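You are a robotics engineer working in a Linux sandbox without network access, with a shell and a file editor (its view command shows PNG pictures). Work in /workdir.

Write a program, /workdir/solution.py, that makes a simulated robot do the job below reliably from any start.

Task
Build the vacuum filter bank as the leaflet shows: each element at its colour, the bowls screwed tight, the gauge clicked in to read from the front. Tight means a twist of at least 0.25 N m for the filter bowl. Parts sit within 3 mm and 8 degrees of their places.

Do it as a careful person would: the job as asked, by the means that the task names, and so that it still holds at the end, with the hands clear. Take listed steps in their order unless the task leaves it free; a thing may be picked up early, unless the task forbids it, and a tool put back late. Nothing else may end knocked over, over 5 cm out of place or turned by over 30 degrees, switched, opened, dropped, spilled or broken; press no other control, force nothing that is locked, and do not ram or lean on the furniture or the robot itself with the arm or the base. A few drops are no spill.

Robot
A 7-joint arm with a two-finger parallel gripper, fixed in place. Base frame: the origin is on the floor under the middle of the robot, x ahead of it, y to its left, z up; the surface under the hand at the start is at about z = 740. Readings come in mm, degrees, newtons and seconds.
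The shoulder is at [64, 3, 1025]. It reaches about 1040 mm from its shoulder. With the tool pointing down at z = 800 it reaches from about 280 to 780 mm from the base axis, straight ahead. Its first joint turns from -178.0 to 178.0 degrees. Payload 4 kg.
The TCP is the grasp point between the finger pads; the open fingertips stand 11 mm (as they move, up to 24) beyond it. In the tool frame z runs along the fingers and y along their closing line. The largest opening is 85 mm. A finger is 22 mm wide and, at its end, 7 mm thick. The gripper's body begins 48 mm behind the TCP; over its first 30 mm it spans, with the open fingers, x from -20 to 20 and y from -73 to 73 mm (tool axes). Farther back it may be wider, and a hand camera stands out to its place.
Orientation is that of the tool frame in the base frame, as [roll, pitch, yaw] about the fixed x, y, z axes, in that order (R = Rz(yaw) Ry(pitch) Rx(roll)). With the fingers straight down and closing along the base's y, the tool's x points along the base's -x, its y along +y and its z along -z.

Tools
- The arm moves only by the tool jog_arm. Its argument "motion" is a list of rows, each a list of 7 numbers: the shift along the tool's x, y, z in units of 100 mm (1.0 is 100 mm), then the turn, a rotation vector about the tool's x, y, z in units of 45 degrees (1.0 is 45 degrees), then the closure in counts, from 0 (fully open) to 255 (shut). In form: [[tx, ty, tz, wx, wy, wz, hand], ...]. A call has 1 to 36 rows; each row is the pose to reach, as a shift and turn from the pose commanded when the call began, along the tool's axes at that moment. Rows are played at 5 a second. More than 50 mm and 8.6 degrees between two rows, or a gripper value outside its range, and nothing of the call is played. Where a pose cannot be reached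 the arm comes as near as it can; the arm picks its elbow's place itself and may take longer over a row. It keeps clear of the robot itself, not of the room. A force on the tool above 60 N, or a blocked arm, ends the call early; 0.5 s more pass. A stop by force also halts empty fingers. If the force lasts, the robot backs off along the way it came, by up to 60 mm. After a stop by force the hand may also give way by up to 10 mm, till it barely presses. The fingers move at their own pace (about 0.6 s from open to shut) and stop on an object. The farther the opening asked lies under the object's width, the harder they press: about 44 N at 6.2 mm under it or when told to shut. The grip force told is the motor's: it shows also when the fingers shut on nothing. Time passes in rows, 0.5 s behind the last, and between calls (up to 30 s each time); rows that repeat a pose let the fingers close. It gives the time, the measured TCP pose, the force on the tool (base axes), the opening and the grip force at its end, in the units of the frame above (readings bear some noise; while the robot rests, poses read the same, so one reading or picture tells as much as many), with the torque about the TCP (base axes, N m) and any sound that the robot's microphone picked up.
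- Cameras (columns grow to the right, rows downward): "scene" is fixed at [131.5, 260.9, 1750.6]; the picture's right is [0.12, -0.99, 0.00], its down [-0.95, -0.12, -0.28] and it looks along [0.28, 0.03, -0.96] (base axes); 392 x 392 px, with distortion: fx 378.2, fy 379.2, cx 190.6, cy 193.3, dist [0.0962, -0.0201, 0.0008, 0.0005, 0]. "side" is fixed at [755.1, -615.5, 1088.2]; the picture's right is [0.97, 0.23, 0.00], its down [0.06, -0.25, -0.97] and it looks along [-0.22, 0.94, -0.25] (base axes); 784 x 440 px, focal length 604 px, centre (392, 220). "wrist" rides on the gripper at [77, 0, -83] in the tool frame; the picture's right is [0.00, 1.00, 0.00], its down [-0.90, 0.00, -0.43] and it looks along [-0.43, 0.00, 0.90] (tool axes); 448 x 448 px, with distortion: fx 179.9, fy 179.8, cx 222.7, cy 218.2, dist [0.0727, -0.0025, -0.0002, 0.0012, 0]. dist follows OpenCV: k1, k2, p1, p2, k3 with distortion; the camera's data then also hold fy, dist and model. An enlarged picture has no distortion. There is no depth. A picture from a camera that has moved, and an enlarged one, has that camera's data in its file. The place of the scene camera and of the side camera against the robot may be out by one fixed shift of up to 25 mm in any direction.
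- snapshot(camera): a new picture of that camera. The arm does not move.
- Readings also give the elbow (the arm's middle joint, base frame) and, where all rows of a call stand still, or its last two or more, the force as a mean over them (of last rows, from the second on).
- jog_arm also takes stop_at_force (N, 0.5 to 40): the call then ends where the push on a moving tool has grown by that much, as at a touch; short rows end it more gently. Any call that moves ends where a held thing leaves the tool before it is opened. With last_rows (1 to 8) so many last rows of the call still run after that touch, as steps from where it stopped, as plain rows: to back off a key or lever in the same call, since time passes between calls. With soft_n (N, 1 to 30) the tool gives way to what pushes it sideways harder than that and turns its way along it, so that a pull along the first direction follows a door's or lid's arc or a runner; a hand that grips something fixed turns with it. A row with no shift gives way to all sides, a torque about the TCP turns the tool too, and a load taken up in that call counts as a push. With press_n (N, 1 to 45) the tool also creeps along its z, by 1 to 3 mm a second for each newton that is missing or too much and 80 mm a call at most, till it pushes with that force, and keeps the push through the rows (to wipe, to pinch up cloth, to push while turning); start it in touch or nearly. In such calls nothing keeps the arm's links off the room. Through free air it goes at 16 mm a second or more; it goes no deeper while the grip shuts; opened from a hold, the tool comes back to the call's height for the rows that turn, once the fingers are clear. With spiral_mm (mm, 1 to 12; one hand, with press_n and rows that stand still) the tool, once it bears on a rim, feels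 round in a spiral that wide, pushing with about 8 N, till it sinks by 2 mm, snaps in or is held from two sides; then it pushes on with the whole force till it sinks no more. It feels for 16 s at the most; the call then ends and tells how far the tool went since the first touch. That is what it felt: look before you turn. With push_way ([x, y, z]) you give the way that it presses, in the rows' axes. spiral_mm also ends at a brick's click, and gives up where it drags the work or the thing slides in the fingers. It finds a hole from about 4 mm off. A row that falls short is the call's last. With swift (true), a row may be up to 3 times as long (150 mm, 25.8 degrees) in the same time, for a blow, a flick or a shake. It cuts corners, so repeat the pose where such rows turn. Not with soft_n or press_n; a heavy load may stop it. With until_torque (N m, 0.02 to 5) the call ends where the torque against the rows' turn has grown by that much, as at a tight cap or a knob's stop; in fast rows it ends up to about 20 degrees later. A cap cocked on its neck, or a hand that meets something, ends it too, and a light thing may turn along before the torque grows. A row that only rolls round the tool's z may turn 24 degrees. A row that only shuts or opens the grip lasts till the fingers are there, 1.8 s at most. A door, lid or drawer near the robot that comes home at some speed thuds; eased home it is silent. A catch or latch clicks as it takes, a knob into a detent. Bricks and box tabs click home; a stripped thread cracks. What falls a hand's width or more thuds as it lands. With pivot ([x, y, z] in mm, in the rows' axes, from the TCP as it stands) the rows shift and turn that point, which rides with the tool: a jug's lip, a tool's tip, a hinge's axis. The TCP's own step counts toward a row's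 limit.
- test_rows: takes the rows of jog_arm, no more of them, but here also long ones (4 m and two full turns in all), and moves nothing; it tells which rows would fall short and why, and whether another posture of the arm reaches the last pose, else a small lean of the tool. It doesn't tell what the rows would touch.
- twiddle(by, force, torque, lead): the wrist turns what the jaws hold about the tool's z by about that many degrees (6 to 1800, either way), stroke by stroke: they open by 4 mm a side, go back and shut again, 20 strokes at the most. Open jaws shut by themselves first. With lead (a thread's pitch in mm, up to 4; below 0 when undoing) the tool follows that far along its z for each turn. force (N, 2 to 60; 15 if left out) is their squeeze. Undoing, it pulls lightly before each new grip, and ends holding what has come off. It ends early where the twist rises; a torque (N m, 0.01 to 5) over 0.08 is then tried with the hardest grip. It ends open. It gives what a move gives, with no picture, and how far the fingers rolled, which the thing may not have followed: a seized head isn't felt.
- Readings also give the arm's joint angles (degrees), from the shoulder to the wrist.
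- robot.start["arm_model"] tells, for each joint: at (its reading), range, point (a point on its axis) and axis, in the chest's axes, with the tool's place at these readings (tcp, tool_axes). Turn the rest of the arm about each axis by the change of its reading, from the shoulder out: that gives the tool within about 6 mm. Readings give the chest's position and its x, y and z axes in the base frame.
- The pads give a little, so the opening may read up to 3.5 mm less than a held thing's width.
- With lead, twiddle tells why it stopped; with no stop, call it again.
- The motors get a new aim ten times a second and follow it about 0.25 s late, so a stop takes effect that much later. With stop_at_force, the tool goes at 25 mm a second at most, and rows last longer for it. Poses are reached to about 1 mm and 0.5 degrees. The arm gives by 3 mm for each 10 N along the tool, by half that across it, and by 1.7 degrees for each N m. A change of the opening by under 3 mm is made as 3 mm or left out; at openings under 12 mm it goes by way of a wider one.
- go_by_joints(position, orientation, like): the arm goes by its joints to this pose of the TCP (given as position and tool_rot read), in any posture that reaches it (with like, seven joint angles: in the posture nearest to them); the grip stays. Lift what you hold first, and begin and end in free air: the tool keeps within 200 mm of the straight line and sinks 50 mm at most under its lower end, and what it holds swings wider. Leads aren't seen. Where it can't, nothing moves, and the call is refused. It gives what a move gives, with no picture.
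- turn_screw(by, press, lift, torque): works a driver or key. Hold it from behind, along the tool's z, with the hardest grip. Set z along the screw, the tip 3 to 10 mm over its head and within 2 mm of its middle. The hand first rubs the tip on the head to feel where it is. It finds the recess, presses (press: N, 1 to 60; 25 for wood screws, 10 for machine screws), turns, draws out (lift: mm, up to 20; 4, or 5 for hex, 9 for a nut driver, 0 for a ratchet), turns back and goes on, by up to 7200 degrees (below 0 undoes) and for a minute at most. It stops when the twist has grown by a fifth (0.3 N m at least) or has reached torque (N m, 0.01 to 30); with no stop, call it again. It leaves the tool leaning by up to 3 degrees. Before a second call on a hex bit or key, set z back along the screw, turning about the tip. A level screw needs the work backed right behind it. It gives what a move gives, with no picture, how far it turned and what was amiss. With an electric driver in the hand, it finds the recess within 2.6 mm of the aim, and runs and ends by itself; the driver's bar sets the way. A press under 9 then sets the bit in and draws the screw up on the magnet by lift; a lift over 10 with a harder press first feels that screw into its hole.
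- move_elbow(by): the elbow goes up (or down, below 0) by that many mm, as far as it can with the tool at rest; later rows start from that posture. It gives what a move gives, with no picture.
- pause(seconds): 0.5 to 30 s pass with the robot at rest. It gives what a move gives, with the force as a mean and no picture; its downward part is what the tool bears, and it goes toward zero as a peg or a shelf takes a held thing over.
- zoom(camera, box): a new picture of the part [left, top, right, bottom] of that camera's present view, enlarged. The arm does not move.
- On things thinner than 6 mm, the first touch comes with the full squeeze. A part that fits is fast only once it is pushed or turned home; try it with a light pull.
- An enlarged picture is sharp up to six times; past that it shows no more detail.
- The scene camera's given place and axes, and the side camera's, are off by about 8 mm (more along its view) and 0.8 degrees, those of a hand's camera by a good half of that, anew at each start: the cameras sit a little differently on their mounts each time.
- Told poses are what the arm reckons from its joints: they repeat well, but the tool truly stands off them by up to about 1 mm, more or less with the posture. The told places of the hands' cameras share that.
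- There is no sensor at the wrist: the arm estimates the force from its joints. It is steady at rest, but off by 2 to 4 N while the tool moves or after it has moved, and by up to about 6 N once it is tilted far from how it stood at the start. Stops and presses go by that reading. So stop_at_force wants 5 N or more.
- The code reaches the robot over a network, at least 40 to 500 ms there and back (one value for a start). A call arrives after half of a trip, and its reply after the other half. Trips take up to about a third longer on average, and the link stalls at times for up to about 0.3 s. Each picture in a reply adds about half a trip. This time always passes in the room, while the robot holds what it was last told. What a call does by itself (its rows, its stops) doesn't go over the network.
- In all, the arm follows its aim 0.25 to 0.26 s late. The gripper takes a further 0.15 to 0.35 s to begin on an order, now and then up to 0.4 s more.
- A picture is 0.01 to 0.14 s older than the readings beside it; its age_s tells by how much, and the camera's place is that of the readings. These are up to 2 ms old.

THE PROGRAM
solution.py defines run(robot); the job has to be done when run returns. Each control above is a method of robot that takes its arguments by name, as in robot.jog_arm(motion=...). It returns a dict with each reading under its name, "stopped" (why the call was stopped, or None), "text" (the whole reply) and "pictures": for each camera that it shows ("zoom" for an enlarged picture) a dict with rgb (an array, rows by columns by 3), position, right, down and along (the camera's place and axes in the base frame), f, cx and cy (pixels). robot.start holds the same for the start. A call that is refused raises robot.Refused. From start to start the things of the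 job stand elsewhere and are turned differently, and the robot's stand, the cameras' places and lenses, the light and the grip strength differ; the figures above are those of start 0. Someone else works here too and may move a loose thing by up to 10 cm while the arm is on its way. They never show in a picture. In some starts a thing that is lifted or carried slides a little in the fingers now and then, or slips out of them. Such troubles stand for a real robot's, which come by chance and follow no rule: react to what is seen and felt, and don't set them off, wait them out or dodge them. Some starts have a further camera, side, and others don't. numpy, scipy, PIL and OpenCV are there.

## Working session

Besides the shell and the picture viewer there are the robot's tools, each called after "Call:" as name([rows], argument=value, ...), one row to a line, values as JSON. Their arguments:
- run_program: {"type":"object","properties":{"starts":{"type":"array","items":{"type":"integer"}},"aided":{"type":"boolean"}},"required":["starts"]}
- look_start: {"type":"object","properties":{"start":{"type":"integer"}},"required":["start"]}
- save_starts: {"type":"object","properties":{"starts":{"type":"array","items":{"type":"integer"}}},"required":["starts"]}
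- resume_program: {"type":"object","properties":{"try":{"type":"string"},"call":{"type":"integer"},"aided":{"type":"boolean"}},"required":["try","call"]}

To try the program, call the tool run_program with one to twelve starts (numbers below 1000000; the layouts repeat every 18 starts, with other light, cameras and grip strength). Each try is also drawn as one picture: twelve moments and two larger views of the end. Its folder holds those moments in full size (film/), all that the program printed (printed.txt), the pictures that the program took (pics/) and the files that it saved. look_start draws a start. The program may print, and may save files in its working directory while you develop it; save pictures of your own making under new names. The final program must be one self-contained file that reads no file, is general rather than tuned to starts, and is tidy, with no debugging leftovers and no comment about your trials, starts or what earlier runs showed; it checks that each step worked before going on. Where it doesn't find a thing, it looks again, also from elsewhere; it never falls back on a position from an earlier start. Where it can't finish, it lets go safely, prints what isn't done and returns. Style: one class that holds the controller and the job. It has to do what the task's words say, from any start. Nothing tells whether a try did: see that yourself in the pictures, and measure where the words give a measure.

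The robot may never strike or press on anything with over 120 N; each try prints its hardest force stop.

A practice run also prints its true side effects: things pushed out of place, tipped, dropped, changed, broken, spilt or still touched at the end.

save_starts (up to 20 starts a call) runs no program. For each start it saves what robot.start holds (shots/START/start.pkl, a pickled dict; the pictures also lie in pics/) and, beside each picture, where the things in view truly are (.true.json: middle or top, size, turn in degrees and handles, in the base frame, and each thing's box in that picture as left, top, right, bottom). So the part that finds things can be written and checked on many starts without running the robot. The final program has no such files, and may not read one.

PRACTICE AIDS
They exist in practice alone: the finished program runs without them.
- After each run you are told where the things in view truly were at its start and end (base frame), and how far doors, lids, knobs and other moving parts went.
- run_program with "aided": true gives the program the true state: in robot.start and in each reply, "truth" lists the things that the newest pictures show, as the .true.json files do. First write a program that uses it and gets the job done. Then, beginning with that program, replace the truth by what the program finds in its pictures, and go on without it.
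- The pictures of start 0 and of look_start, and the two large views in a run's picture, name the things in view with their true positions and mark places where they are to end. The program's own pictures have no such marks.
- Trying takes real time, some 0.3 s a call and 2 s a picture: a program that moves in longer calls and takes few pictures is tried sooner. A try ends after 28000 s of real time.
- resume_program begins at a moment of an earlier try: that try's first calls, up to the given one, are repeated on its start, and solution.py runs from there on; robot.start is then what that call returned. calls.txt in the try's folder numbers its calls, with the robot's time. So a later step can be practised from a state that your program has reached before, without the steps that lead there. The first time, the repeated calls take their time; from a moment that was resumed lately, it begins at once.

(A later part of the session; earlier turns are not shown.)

```bash
cd /workdir && cat src/70_job.py src/75_scene.py
```

```text
# ---------------------------------------------------------------- the job

TABLE = make_shape(boxes=[((-1500, -1500, -60), (1500, 1500, 0))])
COLUMN_AND_MAST = make_shape(cylinders=[(0, 0, 150, -1100, -200), (0, 0, 80, -200, 150), (-110, 170, 90, -300, 900)])
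CARRY_Z = TABLE_Z + 125.0
SAFE_Z = TABLE_Z + 380.0
SQUINT = -6.0
GIVE = 0.3
PATIENCE = 8
RING_PRESS_OPENING, GAUGE_PRESS_OPENING = 43.5, 30.0
CLICK_FORCE = 28.0
BOWL_TORQUE, BOWL_PRESS, STROKE = 0.42, 9.0, 280.0
PECKS = [(0.0, 0.0)] + [point[:2] for radius, count in ((0.9, 6), (1.8, 10), (0.4, 3), (2.7, 14))
                        for point in circle_points(0, 0, radius, 0, count)]
SURVEY_SPOTS = ([(-330, 10), (330, 10), (0, -10)], [(-480, -40), (-380, 240), (-60, 130)],
                [(380, 240), (560, 0)], [(-280, -170), (280, -170)], [(-700, 100), (-560, 400), (640, 300)])


class FilterBankBuilder:
    """Drives the arm and builds the filter bank.  A step that fails raises RuntimeError and is tried anew."""

    def __init__(self, robot):
        self.robot = robot
        self.arm = arm_measures(robot.start)
        self.jaws = self.camera_seat = np.eye(4)
        self.heard = ""
        self.note(robot.start)
        self.opening = FULL_OPENING
        self.lens = robot.start["pictures"]["wrist"]
        self.mount = inverse(self.tool) @ told_camera(self.lens)
        self.manifold = self.labels = None
        self.surroundings = [(TABLE, shift(z=TABLE_Z)), (COLUMN_AND_MAST, shift(*self.arm.shoulder))]
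        self.boards, self.fittings, self.leaflet = [], [], []
        self.parts, self.unreached, self.crowded = [], [], []
        self.held = self.around = self.astray = None
        self.thorough = self.manifold_lost = False

    # ------------------------------------------------------------ moving

    def note(self, reply):
        """Take in the readings of a reply; gives why its call was stopped, or None."""
        self.reply = reply
        told = pose(Rotation.from_euler("xyz", reply["tool_rot"], degrees=True).as_matrix(), reply["position"])
        self.tool = told @ self.jaws
        self.width = reply["gripper_width"]
        self.heard += str(reply.get("heard") or "")
        return reply["stopped"]

    def play(self, poses, **options):
        """Take the tool through poses, a row for each; gives why it stopped short, or None."""
        origin = self.tool
        while poses:
            twists = [twist_of(self.jaws @ inverse(origin) @ T @ inverse(self.jaws)) for T in poses[:36]]
            rows = [[*(move / 100), *(rotation / 45), counts_for(self.opening)] for move, rotation
                    in itertools.takewhile(lambda twist: np.linalg.norm(twist[1]) < 165, twists)]
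            stop = self.note(self.robot.jog_arm(motion=np.array(rows).tolist(), **options))
            if self.held and self.width < self.held.grip.width - 5.0:
                part, self.held = self.held, None
                part.pose = self.tool @ part.in_hand
                self.forget(part)
                raise RuntimeError(f"the {part.kind.name} has left the hand")
            if "out of reach" in self.reply["text"]:
                self.unreached.append(poses[-1])
                return "out of reach"
            if stop:
                return stop
            origin, poses = poses[len(rows) - 1], poses[len(rows):]
        return None

    def move(self, *way, step=30.0):
        """A free move along a way that ends at rest."""
        stop = self.play(pace([self.tool, *way], step) + [way[-1]] * 2)
        if stop:
            raise RuntimeError(f"a move ended early ({stop})")

    def feel(self, target, force=8.0, step=4.0):
        """Move slowly toward a pose; tells whether something was touched on the way."""
        return bool(self.play(pace([self.tool, target], step) + [target], stop_at_force=force))

    def set_jaws(self, opening):
        self.opening = float(np.clip(opening, 0.0, FULL_OPENING))
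        return self.play([self.tool] * 2)

    def things(self, but=None):
        """All that the hand has to keep off, as shapes and poses."""
        return self.surroundings + self.leaflet + self.fixtures() + self.standing(but)

    def standing(self, but=None):
        return [(part.kind.shape, part.pose) for part in self.parts if part is not but and part is not self.held]

    def fixtures(self):
        return self.boards + self.fittings + ([] if self.manifold is None else [(MANIFOLD, self.manifold)])

    def site(self):
        """The manifold's pose, turned so that y points away from the robot whichever way round it stands."""
        return max((self.manifold @ turn(z=yaw) for yaw in range(0, 360, 90)),
                   key=lambda T: T[:3, 1] @ (T[:3, 3] - self.arm.shoulder))

    def bulk(self):
        """The hand and what it holds, as balls in the tool frame."""
        balls = hand_balls(round(self.width))
        if self.held:
            points = apply(self.held.in_hand, self.held.kind.skin)
            balls = np.concatenate([balls, np.column_stack([points, np.zeros(len(points))])])
        return balls

    def easiest(self, poses, costs, room):
        """The number of the best pose, by its cost, the arm's strain and room(number) in mm; None if none will do.

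        Poses like one that the arm has failed to reach come last.
        """
        poses = np.asarray(poses).reshape(-1, 4, 4)
        costs = np.asarray(costs) + postures(self.arm, poses)[1]
        for T in self.unreached:
            alike = np.einsum("nij,ij->n", poses[:, :3, :3], T[:3, :3]) > 1 + 2 * math.cos(math.radians(28))
            costs += 8.0 * (alike & (np.linalg.norm(poses[:, :3, 3] - T[:3, 3], axis=1) < 100.0))
        best, least = None, np.inf
        for k in np.argsort(costs):
            if costs[k] >= least:
                break
            gap = room(k)
            total = costs[k] + 4.0 * max(0.0, 1.0 - gap / 8.0) ** 2
            if gap > 0 and total < least:
                best, least = k, total
        return best

    def route(self, target):
        """A clear way to a pose: up to the carrying height, round the robot's axis and down."""
        balls, start, end = self.bulk(), stance(self.arm, self.tool), stance(self.arm, target)
        for at, wrist in ((start, self.reply["joint angles"][6]), (end, postures(self.arm, target)[0][0, 6])):
            at[5] = wrist + wrap(at[5] - wrist)
        count = 2 + int(np.abs((end - start) / (3, 30, 30, 8, 8, 8)).max())

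        def raised(T, floor):
            return shift(z=max(0.0, floor - (apply(T, balls[:, :3])[:, 2] - balls[:, 3]).min())) @ T

        for floor, inward in ((CARRY_Z, 0), (CARRY_Z, 80), (CARRY_Z, 160), (CARRY_Z + 70, 80), (CARRY_Z + 160, 0)):
            way = []
            for f in np.linspace(0, 1, count + inward // 20):
                at = start + f * (end - start)
                at[1] = max(at[1] - inward * math.sin(math.pi * f) ** 0.5, min(at[1], 380.0))
                way.append(within_reach(self.arm, raised(stance_pose(self.arm, *at), floor)))
            ends = min(clearance(balls, [T], self.things()) for T in (way[0], way[-1]))
            if clearance(balls, way, self.things()) >= np.clip(ends - 1.0, 2.0, 15.0):
                return way + [target]
        raise RuntimeError("no clear way")

    def travel(self, target):
        """Go to a pose by a clear way; an empty arm whose shoulder has wound itself round is straightened first."""
        if not self.held and abs(wrap(self.reply["joint angles"][0] - stance(self.arm, self.tool)[0])) > 60.0:
            self.unfold()
        self.move(*self.route(target), step=30.0 if self.held else 42.0)

    def unfold(self):
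        """Rise, and bring the arm into its easiest posture with the hand camera on the far side."""
        self.play(pace([self.tool, within_reach(self.arm, shift(z=max(SAFE_Z - self.tool[2, 3], 1.0)) @ self.tool)], 35.0))
        for bearing in np.clip(stance(self.arm, self.tool)[0], -70.0, 70.0) * np.array([1.0, 0.5, 0.0]):
            target = stance_pose(self.arm, bearing, 420.0, SAFE_Z)
            with contextlib.suppress(self.robot.Refused):
                self.note(self.robot.go_by_joints(position=target[:3, 3].tolist(), orientation=[180.0, 0.0, float(bearing)],
                                                  like=postures(self.arm, target)[0][0].tolist()))
                return

    # ------------------------------------------------------------ looking

    def view_of(self, picture):
        view = make_view(picture, told_camera(picture) @ self.camera_seat)
        view.told = told_camera(picture)
        view.tool = view.camera @ inverse(self.mount)
        view.hand = (hand_shape(self.width), view.tool)
        return view

    def snapshot(self):
        return self.view_of(self.robot.snapshot(camera="wrist")["pictures"]["wrist"])

    def zoom(self, point, size):
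        """An enlarged view of the hand camera, size mm wide at the point."""
        x, y, depth = apply(inverse(self.tool @ self.mount), point)
        flat, limit = np.array([x, y]) / depth, min(np.shape(self.lens["rgb"])[:2])
        middle = (self.lens["cx"], self.lens["cy"]) + self.lens["f"] * flat * (1 + self.lens["dist"][0] * flat @ flat)
        side = int(np.clip(self.lens["f"] * size / depth, limit / 6, limit))
        left, top = (int(v) for v in np.clip(middle - side / 2, 0, limit - side))
        return self.view_of(self.robot.zoom(camera="wrist", box=[left, top, left + side, top + side])["pictures"]["zoom"])

    def look(self, point, size, distance, lean=(0.0, 0.0), spin=0.0):
        """Bring the camera over a point, as near to the given lean and spin as is easy, and take a view."""
        camera = turn(y=SQUINT) @ shift(0, 0, -distance) @ turn(y=-SQUINT) @ shift(*-self.mount[:3, 3])
        frame = shift(*point) @ turn(z=heading(point - self.arm.shoulder))
        changes = np.array(list(itertools.product((0, -15, 15), (0, -12, -24, -36, 12), (0, -30, 30, -60, 60, -90, 90))))
        options = [frame @ turn(*(lean + change[:2])) @ turn(z=spin + change[2]) @ POINT_DOWN @ camera
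                   for change in changes]
        k = self.easiest(options, np.abs(changes) @ (1 / 8, 1 / 8, 1 / 25),
                         lambda k: clearance(self.bulk(), [options[k]], self.things(), 30.0) - 18.0)
        if k is None:
            raise RuntimeError("no place to look from")
        self.travel(options[k])
        return self.zoom(point, size)

    # ------------------------------------------------------------ the fixed things

    def locate_manifold(self):
        """Look round from high up till the manifold is found."""
        first = stance(self.arm, self.tool)[0]
        for bearing, distance in [(first, 400.0), *itertools.product((-30, 10, 50, -70, 90), (420.0, 540.0))]:
            self.move(stance_pose(self.arm, bearing, distance, SAFE_Z), step=42.0)
            guess = find_manifold(self.snapshot(), 0.45)
            if guess is not None:
                bearing, distance = stance(self.arm, guess)[:2]
                self.move(stance_pose(self.arm, bearing, np.clip(distance - 60.0, 330.0, 520.0), SAFE_Z), step=42.0)
                self.manifold = find_manifold(self.zoom(guess[:3, 3], 440.0), 0.55)
                if self.manifold is not None:
                    return
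        raise RuntimeError("the manifold is not to be seen")

    def calibrate_camera(self):
        """View the manifold from all round, to learn how the hand camera truly sits and what the labels' colours are."""
        views, poses = [], []
        for lean, spin in (((0, 0), 0), ((0, -32), 0), ((0, -10), 90), ((30, 0), 80), ((-30, 0), -80), ((0, -10), -90)):
            view = self.look(apply(self.manifold, (0, 0, BAR_TOP)), 290.0, 240.0, lean, spin)
            T = fit(MANIFOLD, self.manifold, [view], (10, 10, 12, 1, 1, 2), (8, 6, 4, 3, 2, 1.5, 1), lambda v: [v.hand])
            if edge_support(MANIFOLD, T, view, [view.hand]) < 0.5:
                T = find_manifold(view, 0.55)
            if T is not None:
                views.append(view)
                poses.append(T)
        if len(views) < 4:
            raise RuntimeError("the manifold is not seen well enough")
        level = shift(*self.manifold[:2, 3], TABLE_Z) @ turn(z=heading(self.manifold[:3, 0]))
        self.camera_seat, self.manifold = calibrate(views, poses, level, lambda v: [v.hand])
        self.mount = self.mount @ self.camera_seat
        self.labels = np.median([label_colours(view, self.manifold) for view in views], axis=0)

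    def calibrate_jaws(self):
        """Look at the fingers, to learn how far to the side of the told TCP they truly meet."""
        self.set_jaws(40.0)
        view = self.zoom(self.tool[:3, 3], 90.0)
        view.camera = self.mount
        T = fit(finger_sides(self.width), np.eye(4), [view], (2, 3, 0.01, 0.01, 0.01, 0.01), (2.5, 1.5, 1, 0.7, 0.5))
        if edge_support(finger_sides(self.width), T, view) < 0.5:
            raise RuntimeError("the fingers are not seen well enough")
        self.jaws = self.jaws @ shift(y=T[1, 3])
        self.mount = shift(y=-T[1, 3]) @ self.mount
        self.note(self.reply)

    def locate_leaflet(self):
        """Find the leaflet, which stands tall enough to be in the hand's way."""
        site, found = self.site(), [(0.4, None)]
        for x in (0, -250, 250):
            view = self.look(apply(site, (x, 240, 60)), 620.0, 470.0, (0, -28))
            yaws = heading(site[:3, 0]) + np.arange(-45, 46, 3)
            found += find_level(LEAFLET, view, level_places(view, 5), yaws, LEAFLET_LEAN)
            support, T = max(found, key=lambda result: result[0])
            self.leaflet = [] if T is None else [(LEAFLET, T)]
            if support > 0.55:
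                return support

    def note_board(self, view):
        """Add a parts board that the view shows, if it is a new one."""
        view = blanked(view, self.leaflet + [(MANIFOLD, self.manifold)])
        yaws = heading(self.site()[:3, 0]) + np.arange(-45, 46, 3)
        for support, T in find_level(BOARD, view, level_places(view, 6), yaws)[:1]:
            if support > 0.62 and all(np.linalg.norm(T[:3, 3] - known[:3, 3]) > 200 for _, known in self.boards):
                has_stands = edge_support(RING_STANDS, T, view, [view.hand], 1.5) > 0.45
                self.boards.append((BOARD, T))
                self.fittings.append((RING_STANDS if has_stands else GAUGE_BLOCK, T))

    # ------------------------------------------------------------ the parts

    def lacking(self, kind):
        return (1 if kind is GAUGE else len(STATIONS)) - sum(part.kind is kind for part in self.parts)

    def forget(self, part):
        """Strike a part from the known ones; the search for it will begin where it last was."""
        self.parts = [other for other in self.parts if other is not part]
        self.astray = np.array([*middle_of(part.kind, part.pose)[:2], TABLE_Z])

    def in_the_way(self, kind, but=None):
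        """The known things that a loose part of that kind cannot reach into."""
        fittings = [(shape, T) for shape, T in self.fittings if not (kind is GAUGE and shape is GAUGE_BLOCK)]
        return fittings + [(MANIFOLD, self.manifold)] + self.standing(but)

    def without_known(self, view, kind):
        """The view with what is known already left out; a ring may lie right on a fixed thing."""
        known = self.standing() if kind is RING or self.thorough else self.in_the_way(kind)
        return blanked(view, [view.hand] + [(BOARD_RIM, T) for _, T in self.boards] + self.leaflet + known)

    def blockers(self, but=None):
        """A function that gives, for a view, all that may hide a part in it."""
        return lambda view: [view.hand, (MANIFOLD, self.manifold)] + self.fittings + self.standing(but)

    def survey(self):
        """Look over the table till no part is lacking, first where one has gone astray."""
        rounds = [apply(self.site(), [(x, y, 0) for x, y in spots]) for spots in SURVEY_SPOTS]
        if self.astray is not None:
            rounds, self.astray = [[self.astray]] + rounds, None
        for spots in rounds:
            if not any(map(self.lacking, KINDS)):
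                return
            views = []
            for spot in spots:
                self.persist(lambda: views.append(self.look(spot, 440.0, 380.0, (0, -8))), tries=2)
            for view in views:
                if len(self.boards) < 2:
                    self.note_board(view)
            tried = {kind.name: [] for kind in KINDS}
            for (least, most), kind in itertools.product(((0.42, 7), (0.3, 2)), KINDS):
                self.collect(kind, views, least, most, tried[kind.name])

    def collect(self, kind, views, least, most, tried):
        """Examine up to so many sightings of a kind in wide views, the likeliest first, till none of it is lacking."""
        if not self.lacking(kind):
            return
        sightings = [(support - 0.35 * self.off_table(T), middle_of(kind, T)) for view in views for support, T in
                     find_parts(kind, self.without_known(view, kind), self.fixtures(), self.labels)]
        for support, middle in sorted(sightings, key=lambda sighting: -sighting[0]):
            taken = tried + [middle_of(part.kind, part.pose) for part in self.parts if not part.placed]
            if support < least or not self.lacking(kind) or not most:
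                break
            if all(np.linalg.norm((middle - other)[:2]) > 0.4 * kind.width + 8 for other in taken):
                tried.append(middle)
                most -= 1
                self.persist(self.examine, kind, middle, tries=2)

    def off_table(self, T):
        """Whether a place is so far in front of the boards that the table may have ended."""
        return bool(self.boards) and all((inverse(board) @ T)[1, 3] < -170.0 for _, board in self.boards)

    def examine(self, kind, middle):
        """Look closely from two sides; a part of that kind that is there joins the known ones.  Gives it, or None."""
        size, blockers = kind.size + 65.0, self.blockers()
        first = self.look(middle, size, 215.0, (22, -12))
        alike = [(kind.shape, part.pose) for part in self.parts if part.kind is kind]
        sightings = find_parts(kind, blanked(first, self.leaflet + alike), self.fixtures(), self.labels, middle, 30.0)[:5]
        if not sightings or sightings[0][0] < 0.35:
            return None
        views = [first, self.look(middle_of(kind, sightings[0][1]), size, 215.0, (-22, -12))]
        solid = self.surroundings + self.boards + self.in_the_way(kind)
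        fits = [settle(kind, at_true_height(kind, T, views, blockers), views, blockers) for _, T in sightings]
        T, support = max(((T, support * (clearance(kind.balls, [T], solid) > -3.0)) for T, support in fits),
                         key=lambda result: result[1])
        colours = [part_colour(kind, T, view, blockers(view)) for view in views]
        if support < 0.45 or not all(right_colour(kind, colour, self.labels) for colour in colours):
            return None
        part = Record(kind=kind, pose=T, support=support, placed=False, station=None, dial_read=False, mishaps=0)
        if kind is ELEMENT:
            part.station = station_for(np.mean(colours, axis=0), self.labels)
            if part.station is None or any(other.kind is kind and other.station == part.station for other in self.parts):
                return None
        if kind is GAUGE:
            readings = [reading for reading in (read_dial(T, view) for view in views) if reading is not None]
            if readings:
                part.pose, part.dial_read = readings[0], True
            elif T[2, 2] > 0.9:
                return None
        for station in [station for other, station in self.open_seats() if other is kind and kind not in (BOWL, GAUGE)]:
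            if part.station in (None, station) and at_home(self.manifold @ seat_of(kind, station), T):
                part.placed, part.station = True, station
        self.parts.append(part)
        return part
```

```bash
cd /workdir && cat src/80_handle.py src/85_fit.py
```

```text
    # ------------------------------------------------------------ taking and setting down

    def room(self, poses, openings, part):
        """The gap round the hand in these poses; fixed things, whose places are sure, may come nearer."""
        balls = np.concatenate([hand_balls(round(opening)) for opening in openings])
        fixed = clearance(balls, poses, self.surroundings + self.fixtures(), 4.0) - 0.3
        return min(clearance(balls, poses, self.leaflet + self.standing(part), 10.0) - 1.5, 3.0 * fixed)

    def plan_grip(self, part, seat):
        """The best grip for a part: along its axis if it can go to its seat so, else one to set it up by."""
        kind = part.kind
        ends = [np.eye(4), kind.other_way] if kind.either_way else [np.eye(4)]
        spins = [turn(z=heading(part.pose[2, :3]) + spin) for spin in range(0, 360, 15)]
        grips = []
        for spin, end, grip in itertools.product(spins, ends, grips_for(kind)):
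            grip = Record(**{**vars(grip), "pose": spin @ end @ grip.pose, "direct": grip.lean == 0})
            tool = part.pose @ grip.pose
            if slant(tool) > STEEPEST or abs(tool[2, 1]) > (0.8 if grip.direct else 0.2):
                continue
            if grip.direct and kind is GAUGE:
                grip.direct = part.dial_read and self.seating(part, grip, inverse(grip.pose), seat) is not None
            if not grip.direct:
                grip.cost += 12.0 + (grip.lean / 50) ** 2 if grip.lean < STEEPEST else 24.0 + ((grip.lean - 90) / 50) ** 2
            grip.cost += (slant(tool) / 40) ** 2
            grips.append(grip)
        tools = [part.pose @ grip.pose for grip in grips]

        def room(k):
            grip, opening = grips[k], grips[k].width + grips[k].play
            way = [tools[k] @ shift(z=-back) for back in (grip.slack, 15, 30, 50, APPROACH)] + [shift(z=40) @ tools[k]]
            gap = min(self.room(way, [opening], part), self.room(way[:1], [grip.width], part))
            if gap <= 0 or (kind is not RING and clearance(hand_balls(round(opening)), way[:1], [(kind.shape, part.pose)]) < 1):
                return 0.0
            return gap if grip.direct or self.staging(part, facing_hand(kind, inverse(grip.pose))) is not None else 0.0

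        strain = postures(self.arm, [tool @ shift(z=-APPROACH) for tool in tools])[1]
        k = self.easiest(tools, [grip.cost for grip in grips] + 0.3 * strain, room)
        if k is None:
            raise RuntimeError(f"no way to take the {kind.name}")
        return grips[k]

    def pick(self, part, seat):
        """Take a part and lift it clear."""
        kind, grip = part.kind, self.plan_grip(part, seat)
        self.opening = grip.width + grip.play
        self.travel(part.pose @ grip.pose @ shift(z=-APPROACH))
        self.confirm(part, self.zoom(middle_of(kind, part.pose), kind.size + 65.0))
        grasp = part.pose @ grip.pose
        self.around = self.opening
        if self.feel(grasp @ shift(z=-22.0)) or self.feel(grasp):
            self.forget(part)
            raise RuntimeError(f"the hand met something on its way to the {kind.name}")
        self.set_jaws(grip.width - SQUEEZE)
        if abs(self.width - grip.width + 1.0) > 4.0:
            self.forget(part)
            raise RuntimeError(f"the jaws did not shut on the {kind.name}")
        self.note_hold(part, grip)
        self.held, self.around = part, None
        if self.feel(shift(z=25.0) @ self.tool, force=15.0):
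            raise RuntimeError(f"the {kind.name} did not come up")

    def note_hold(self, part, grip):
        """Measure how a part sits in the shut jaws while it still rests at its known height."""
        kind = part.kind
        view = self.zoom(middle_of(kind, part.pose), HOLD_VIEW)
        centring = middle_of(kind, inverse(grip.pose))[1] - middle_of(kind, inverse(view.tool) @ part.pose)[1]
        T = shift(*(centring * view.tool[:3, 1])) @ part.pose
        T = fit(kind.shape, T, [view], (1, 1, 0.02, 0.02, 0.02, 0.02), (1.5, 1, 0.7, 0.5), self.blockers(but=part))
        part.grip, part.in_hand = grip, facing_hand(kind, inverse(view.tool) @ T)

    def confirm(self, part, view):
        """Refine a part's place by a view from the hand's way to it; if it is no longer there, forget it."""
        kind, blockers = part.kind, self.blockers(but=part)
        spread = (2, 2, 0.02, 0.02, 0.02, 0.02 if abs(part.pose[2, 2]) > 0.99 else 2)
        T = fit(kind.shape, part.pose, [view], spread, (2, 1.5, 1, 0.7, 0.6), blockers, kind.middle)
        if edge_support(kind.shape, T, view, blockers(view), 0.5) < max(0.35, 0.6 * part.support):
            self.forget(part)
            raise RuntimeError(f"the {kind.name} is not where it was")
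        part.pose = T

    def check_hold(self, view):
        """Measure how the held part sits in the jaws, between which it may have slid or swung."""
        part, kind = self.held, self.held.kind
        view = Record(**{**vars(view), "camera": self.mount, "hand": (view.hand[0], np.eye(4))})
        fingers, pads = [view.hand], np.array([0.0, 0.0, tip_reach(part.grip.width) - 6.0])
        down, results = view.tool[:3, :3].T @ -UP * (1, 0, 1), []
        for spread, swings, doubt in RING_SLIPS if kind is RING else SLIPS:
            for slide, swing in itertools.product((0, 3, 7, 12), swings):
                T = shift(*(pads + slide * down)) @ turn(y=swing) @ shift(*-pads) @ part.in_hand
                T = fit(kind.shape, T, [view], spread, (2.5, 1.5, 1, 0.7, 0.5), lambda _: fingers, apply(inverse(T), pads))
                results.append((edge_support(kind.shape, T, view, fingers, 0.35) - doubt - 0.03 * bool(slide or swing), T))
        support, T = max(results, key=lambda result: result[0])
        if support < 0.35:
            raise RuntimeError(f"the {kind.name} is not seen in the hand")
        dial = read_dial(T, view) if kind is GAUGE else None
        part.in_hand = T if dial is None else dial
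        return support

    def seating(self, part, grip, in_hand, seat):
        """The best tool pose that has a held part at a seat on the manifold, or None."""
        kind, home = part.kind, self.manifold @ seat
        tools = [home @ turn(z=spin) @ inverse(in_hand) for spin in ([0] if kind is GAUGE else range(0, 360, 15))]
        aside = [np.linalg.norm((apply(tool, self.mount[:3, 3]) - apply(self.site(), (0, -60, 0)))[:2]) / 60
                 for tool in tools]
        k = self.easiest(tools, aside, lambda k: self.room(
            [shift(z=grip.short + up) @ tools[k] @ shift(z=-grip.slack) for up in (3, 20, 45)], [grip.width + grip.play], part))
        return None if k is None else tools[k]

    def free_spots(self, part, radius):
        """Level spots in easy reach, among the fixed things, with room for a part and the fingers; the best first."""
        corners = np.concatenate([apply(T, [(x, y, 0) for x in shape.bounds[:, 0] for y in shape.bounds[:, 1]])
                                  for shape, T in self.fixtures()] + [[T[:3, 3]] for _, T in self.leaflet])
        known = cv2.convexHull(corners[:, :2].astype(np.float32))
        spots = apply(self.site(), list(itertools.product(range(-465, 466, 15), range(-165, 181, 15), [0])))
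        rims = spots[:, None] + circle_points(0, 0, radius + 8.0, 0, 12)
        heights = ground(rims.reshape(-1, 3), self.fixtures()).reshape(len(spots), -1)
        spots[:, 2], reach = heights[:, 0], np.linalg.norm((spots - self.arm.shoulder)[:, :2], axis=1)
        gaps = np.min([shape_distance(shape, apply(inverse(T), spots + 6.0 * UP)) - radius + 20.0 * (things is self.fittings)
                       for things in (self.fittings, self.leaflet + self.standing(part) + [(MANIFOLD, self.manifold)])
                       for shape, T in things], axis=0)
        free = (np.ptp(heights, axis=1) < 0.5) & (spots[:, 2] < TABLE_Z + 10) & (np.abs(reach - 500) < 165) & (gaps > 28)
        costs = ((reach - 500) / 120) ** 2 + 40.0 / gaps.clip(1, 60) + np.linalg.norm(spots - part.pose[:3, 3], axis=1) / 250
        chosen = []
        for k in np.flatnonzero(free)[np.argsort(costs[free])]:
            if (len(chosen) < 25 and cv2.pointPolygonTest(known, spots[k, :2], True) > radius / 2
                    and all(np.linalg.norm(spots[k] - spot) > 35.0 for spot, _ in chosen)
                    and all(np.linalg.norm((spots[k] - spot)[:2]) > 70.0 for spot in self.crowded)):
                chosen.append((spots[k], costs[k]))
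        return chosen

    def staging(self, part, in_hand):
        """The best tool pose that sets a held part down within easy reach, or None.

        The part is stood up if the grip allows it, else laid so that its top does not point away from the robot.
        """
        kind = part.kind
        lying = angle_between(in_hand[:3, 2], -UP) > STEEPEST + 6
        base = presenting(kind, in_hand, lying)
        choices = list(itertools.product(self.free_spots(part, max(kind.width, kind.height * lying) / 2), range(0, 360, 20)))
        tools = [shift(*spot) @ turn(z=spin) @ base for (spot, _), spin in choices]
        if not tools:
            return None

        def room(k):
            way = [shift(z=up) @ tools[k] for up in (0, 30, 60)] + [tools[k] @ shift(z=-back) for back in (25, 50)]
            return self.room(way, [kind.width + JAW_PLAY], part)

        outward = np.array([(tool @ in_hand)[:3, 2] @ unit(tool[:3, 3] - self.arm.shoulder) for tool in tools])
        k = self.easiest(tools, [cost for (_, cost), _ in choices] + 6.0 * lying * np.maximum(outward, 0.0), room)
        return None if k is None else tools[k]

    def set_down(self):
        """Set the held part on a free spot, and find it there."""
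        part, kind = self.held, self.held.kind
        tool = self.staging(part, part.in_hand)
        if tool is None:
            raise RuntimeError(f"no place to set the {kind.name} down")
        self.travel(shift(z=75.0) @ tool)
        planned = tool @ part.in_hand
        self.check_hold(self.zoom(apply(self.tool, middle_of(kind, part.in_hand)), HOLD_VIEW))
        tool = planned @ turn(z=heading((inverse(planned) @ tool @ part.in_hand)[:3, 0])) @ inverse(part.in_hand)
        self.move(shift(z=72.0) @ tool)
        if self.feel(shift(z=9.0) @ tool, step=5.0):
            self.crowded.append(planned[:3, 3])
            raise RuntimeError(f"something is in the way of setting the {kind.name} down")
        self.feel(shift(z=-4.0) @ tool, force=6.0, step=1.5)
        self.let_go()
        self.forget(part)
        return self.examine(kind, middle_of(kind, planned))

    def leave(self, station=None):
        """Count the held part as standing where the hand has it, or as fitted at a station."""
        part, self.held = self.held, None
        part.pose = self.tool @ part.in_hand
        if station is not None:
            part.pose, part.placed, part.station = self.manifold @ seat_of(part.kind, station), True, station

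    def let_go(self, station=None):
        """Open the jaws and draw the fingers back."""
        part = self.held
        self.leave(station)
        self.set_jaws(part.grip.width + part.grip.play)
        self.move(self.tool @ shift(z=-50.0), step=12.0)

    # ------------------------------------------------------------ fitting parts

    def move_manifold(self, T):
        """Take a new pose for the manifold; the parts on it go along."""
        for part in self.parts:
            if part.placed:
                part.pose = T @ inverse(self.manifold) @ part.pose
        self.manifold = T

    def in_view(self, view, but=None):
        """The hand, what it holds and the parts, as they may hide things in a view."""
        held = [(self.held.kind.shape, view.tool @ self.held.in_hand)] if self.held else []
        return [view.hand] + held + self.standing(but)

    def track_manifold(self, view):
        """Refine the manifold's pose by a close view."""
        blockers = self.in_view(view)
        T = fit(MANIFOLD, self.manifold, [view], (2, 2, 1.5, 0.01, 0.01, 0.5), (4, 3, 2, 1.5, 1, 0.7, 0.6), lambda _: blockers)
        match = match_edges(MANIFOLD, T, view, blockers, 0.6)
        support = 0.0 if match is None else float(np.mean(match.weights))
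        self.manifold_lost = support < 0.55
        if self.manifold_lost:
            raise RuntimeError("the manifold is not where it was")
        self.move_manifold(T)
        return support

    def regain_manifold(self):
        """Find the manifold anew, near where it stood."""
        for lean, spin in (((0, 0), 0), ((0, -20), 60), ((0, -20), -60)):
            view = self.look(apply(self.manifold, (0, 0, BAR_TOP)), 480.0, 330.0, lean, spin)
            T = find_manifold(view, 0.4)
            if T is not None:
                self.move_manifold(T)
                self.track_manifold(self.look(apply(T, (0, 0, BAR_TOP)), 290.0, 240.0))
                return
        raise RuntimeError("the manifold is not to be seen")

    def measure(self, part, view):
        """The pose of a part on the manifold, as a view shows it; None if it is not at its seat."""
        kind, blockers = part.kind, self.in_view(view, but=part) + [(MANIFOLD, self.manifold)] * (part.kind is RING)
        home = self.manifold @ seat_of(kind, part.station)
        poses = [fit(kind.shape, shift(z=rise) @ home, [view], (0.3, 0.3, 3, 2, 2, 0.01), (1.5, 1, 0.7, 0.5), lambda _: blockers)
                 for rise in (0, 2.5, 5)]
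        supports = [edge_support(kind.shape, T, view, blockers, 0.5) for T in poses]
        T = poses[int(np.argmax(supports - np.array([0, 0.04, 0.04])))]
        return T if max(supports) > 0.38 and at_home(home, T) else None

    def inspect(self, part):
        """Look at a part that the hand has just let go of; tells whether it is at its seat."""
        view = self.zoom(middle_of(part.kind, part.pose), HOLD_VIEW)
        self.track_manifold(view)
        return self.measure(part, view) is not None

    def line_up(self, station):
        """Bring the held part over its seat, by sight; gives the tool pose that has it home."""
        part, kind = self.held, self.held.kind
        seat, lift = seat_of(kind, station), shift(z=kind.hover - kind.seat)
        tool = self.seating(part, part.grip, part.in_hand, seat)
        if tool is None:
            raise RuntimeError(f"no room to put the {kind.name} in")
        self.travel(shift(z=max(kind.hover, CARRY_Z - TABLE_Z) - kind.seat) @ tool)
        for _ in range(4):
            view = self.zoom(apply(self.tool, middle_of(kind, part.in_hand)), HOLD_VIEW)
            self.check_hold(view)
            self.track_manifold(view)
            home, held = self.manifold @ seat, view.tool @ part.in_hand
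            if kind is ELEMENT:
                home = shift(*self.tube_offset(station, view)) @ home
            if kind is not GAUGE:
                home = home @ turn(z=heading((inverse(home) @ held)[:3, 0]))
            off, swing = twist_of(inverse(lift @ home) @ held)
            if np.hypot(*off[:2]) < 3.0 and np.linalg.norm(swing) < 1.5 and abs(off[2]) < 5.0:
                return shift(*(home[:3, 3] - held[:3, 3])) @ self.tool
            self.move(lift @ home @ inverse(part.in_hand))
        raise RuntimeError(f"the {kind.name} does not keep its place in the hand")

    def tube_offset(self, station, view):
        """How far the top of a station's core tube, which has some play, stands off the spigot's axis."""
        tube = self.fitted(TUBE, station)
        T = self.measure(tube, view)
        if T is None:
            self.forget(tube)
            raise RuntimeError("the core tube is not on its spigot")
        return (apply(T, TUBE.height * UP) - apply(self.manifold, (SEATS[station], 0, 0)))[:2]

    def lower(self, tool):
        """Lower the held part over or into its mate, searching for the hole where it lands on the rim."""
        kind = self.held.kind
        rim = kind.entry - kind.seat

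        def height():
            return self.tool[2, 3] - tool[2, 3]

        def sink(force):
            return self.feel(shift(z=-2.5 - height()) @ self.tool, force, 2.0)

        self.move(shift(z=kind.hover - kind.seat - 5.0) @ tool)
        if self.feel(shift(z=rim + 5.0) @ tool, step=5.0):
            raise RuntimeError(f"the {kind.name} met something over its seat")
        for count, offset in enumerate(PECKS if kind is ELEMENT else PECKS[:2]):
            if count:
                self.move(shift(*offset, rim + 3.5) @ tool)
            sink(6.0)
            if kind.lands < height() < rim - 5.0:
                sink(12.0)
            elif height() > kind.lands and kind is not ELEMENT:
                self.play([self.tool] * 2, press_n=5.0, spiral_mm=4.0)
                if kind.lands < height() < rim - 2.0:
                    sink(8.0)
            if height() <= kind.lands:
                return
            if height() < rim - 1.0:
                self.move(shift(z=rim + 3.5 - height()) @ self.tool, step=10.0)
        raise RuntimeError(f"the {kind.name} does not go in")

    def ease_off(self):
        """Stop leaning on what the tool has pushed."""
        if self.reply["force"][2] > 5.0:
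            self.play([shift(z=GIVE * self.reply["force"][2]) @ self.tool] * 2)

    def press(self, part, opening, force, spin):
        """Push a part home with the tips of the fingers on two sides of its top."""
        top = apply(part.pose, part.kind.height * UP)
        tool = shift(*top) @ shift(z=tip_reach(opening)) @ turn(z=spin) @ POINT_DOWN
        self.opening = opening
        self.move(shift(z=45.0) @ tool)
        self.move(shift(z=24.0) @ tool)
        self.feel(shift(z=-2.0 - GIVE * force) @ tool, force, 2.5)
        self.ease_off()
        self.move(shift(z=50.0) @ tool)

    def fit_ring(self, tool, station):
        """Let the ring down over its boss and press it onto the shoulder."""
        ring = self.held
        self.move(shift(z=RING.hover - RING.seat - 5.0) @ tool)
        self.feel(shift(z=ring.grip.short) @ tool, step=3.5)
        self.let_go(station)
        for spin in heading(self.tool[:3, 0]) + np.array([0.0, -90.0 * np.sign(stance(self.arm, self.tool)[5])]):
            self.press(ring, RING_PRESS_OPENING, 10.0, spin)
            if self.inspect(ring):
                return True
        return False

    def fit_loosely(self, tool, station):
        """Slip a core tube or a filter element on."""
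        part = self.held
        self.lower(tool)
        self.ease_off()
        self.let_go(station)
        return self.inspect(part)

    def regrip(self, bowl, spin, turned):
        """Open, roll the hand back to a spin and take the bowl anew, where it stands after turning that far."""
        height = BOWL.bites[0][0] - BOWL.bites[0][1] + tip_reach(BOWL.width)
        height += THREAD_PITCH * max(THREAD_TURN - turned, 0.0) / 360
        bearing, wrist = stance(self.arm, bowl.pose)[0], self.reply["joint angles"][6]
        now = wrist + wrap(stance(self.arm, self.tool)[5] - wrist)
        way = [shift(*apply(bowl.pose, height * UP)) @ turn(z=bearing + angle) @ POINT_DOWN
               for angle in np.linspace(now, spin, 2 + int(abs(spin - now) / 22.0))]
        self.set_jaws(BOWL.width + JAW_PLAY)
        if self.play(way + way[-1:], swift=True):
            raise RuntimeError("the hand cannot roll back round the bowl")
        self.set_jaws(BOWL.width - SQUEEZE)

    def twist(self, bowl, by, step):
        """Turn the gripped bowl clockwise, pressing it down so that the manifold stays put.

        Gives how far it turned and whether the twist stopped it.
        """
        start, centre = self.tool, bowl.pose[:3, 3]
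        way = [shift(*centre) @ turn(z=-angle) @ shift(*-centre) @ start
               for angle in np.linspace(0, by, 1 + math.ceil(by / step))[1:]]
        stop = self.play(way, press_n=BOWL_PRESS, until_torque=BOWL_TORQUE)
        if stop and "torque" not in stop:
            raise RuntimeError(f"the hand cannot turn the bowl ({stop})")
        return (heading(start[:3, 0]) - heading(self.tool[:3, 0]) + 30.0) % 360.0 - 30.0, bool(stop)

    def screw_down(self, bowl):
        """Screw a bowl on, slowly toward the end, till it twice withstands the twist.

        Gives how far it turned, or None if it does not come tight.
        """
        turned, left, held_firm = 0.0, 0.0, False
        while turned < THREAD_TURN + 2 * STROKE:
            if left < 30.0:
                self.regrip(bowl, STROKE / 2, turned)
                left = STROKE
            elif held_firm:
                self.set_jaws(BOWL.width + 4.0)
                self.set_jaws(BOWL.width - SQUEEZE)
            easy = THREAD_TURN - 100.0 - turned
            by, step = (min(left, easy), 8.0) if easy > 20.0 and not held_firm else (min(left, 100.0), 3.0)
            angle, stopped = self.twist(bowl, by, step)
            if stopped and held_firm and angle < 12.0:
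                return turned
            turned, left, held_firm = turned + angle, left - angle, stopped
        return None

    def fit_bowl(self, tool, station):
        """Set the bowl on its thread and screw it tight; one that jams early is taken off again."""
        bowl = self.held
        self.lower(tool)
        self.ease_off()
        self.leave(station)
        self.around = BOWL.width + JAW_PLAY
        turned = self.screw_down(bowl)
        if turned is not None and turned < THREAD_TURN - 360.0:
            self.note(self.robot.twiddle(by=-(turned + 360.0), force=40.0, lead=-THREAD_PITCH))
            if self.width < BOWL.width + 2.0:
                bowl.placed, bowl.station, self.held, self.around = False, None, bowl, None
                raise RuntimeError("the filter bowl has jammed on its thread")
            return False
        self.set_jaws(BOWL.width + JAW_PLAY)
        self.move(shift(z=55.0) @ self.tool, step=12.0)
        self.around = None
        return turned is not None

    def fit_gauge(self, tool, station):
        """Push the gauge's stem into the socket till it clicks."""
        gauge, self.heard = self.held, ""
        self.lower(tool)
        self.feel(shift(z=-2.5 - GIVE * CLICK_FORCE) @ self.tool, CLICK_FORCE, 1.0)
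        self.ease_off()
        self.let_go(station)
        if not self.clicked():
            self.press(gauge, GAUGE_PRESS_OPENING, 38.0, heading(self.tool[:3, 0]))
        return self.clicked() and self.inspect(gauge)

    def clicked(self):
        return "snap" in self.heard or "click" in self.heard
```

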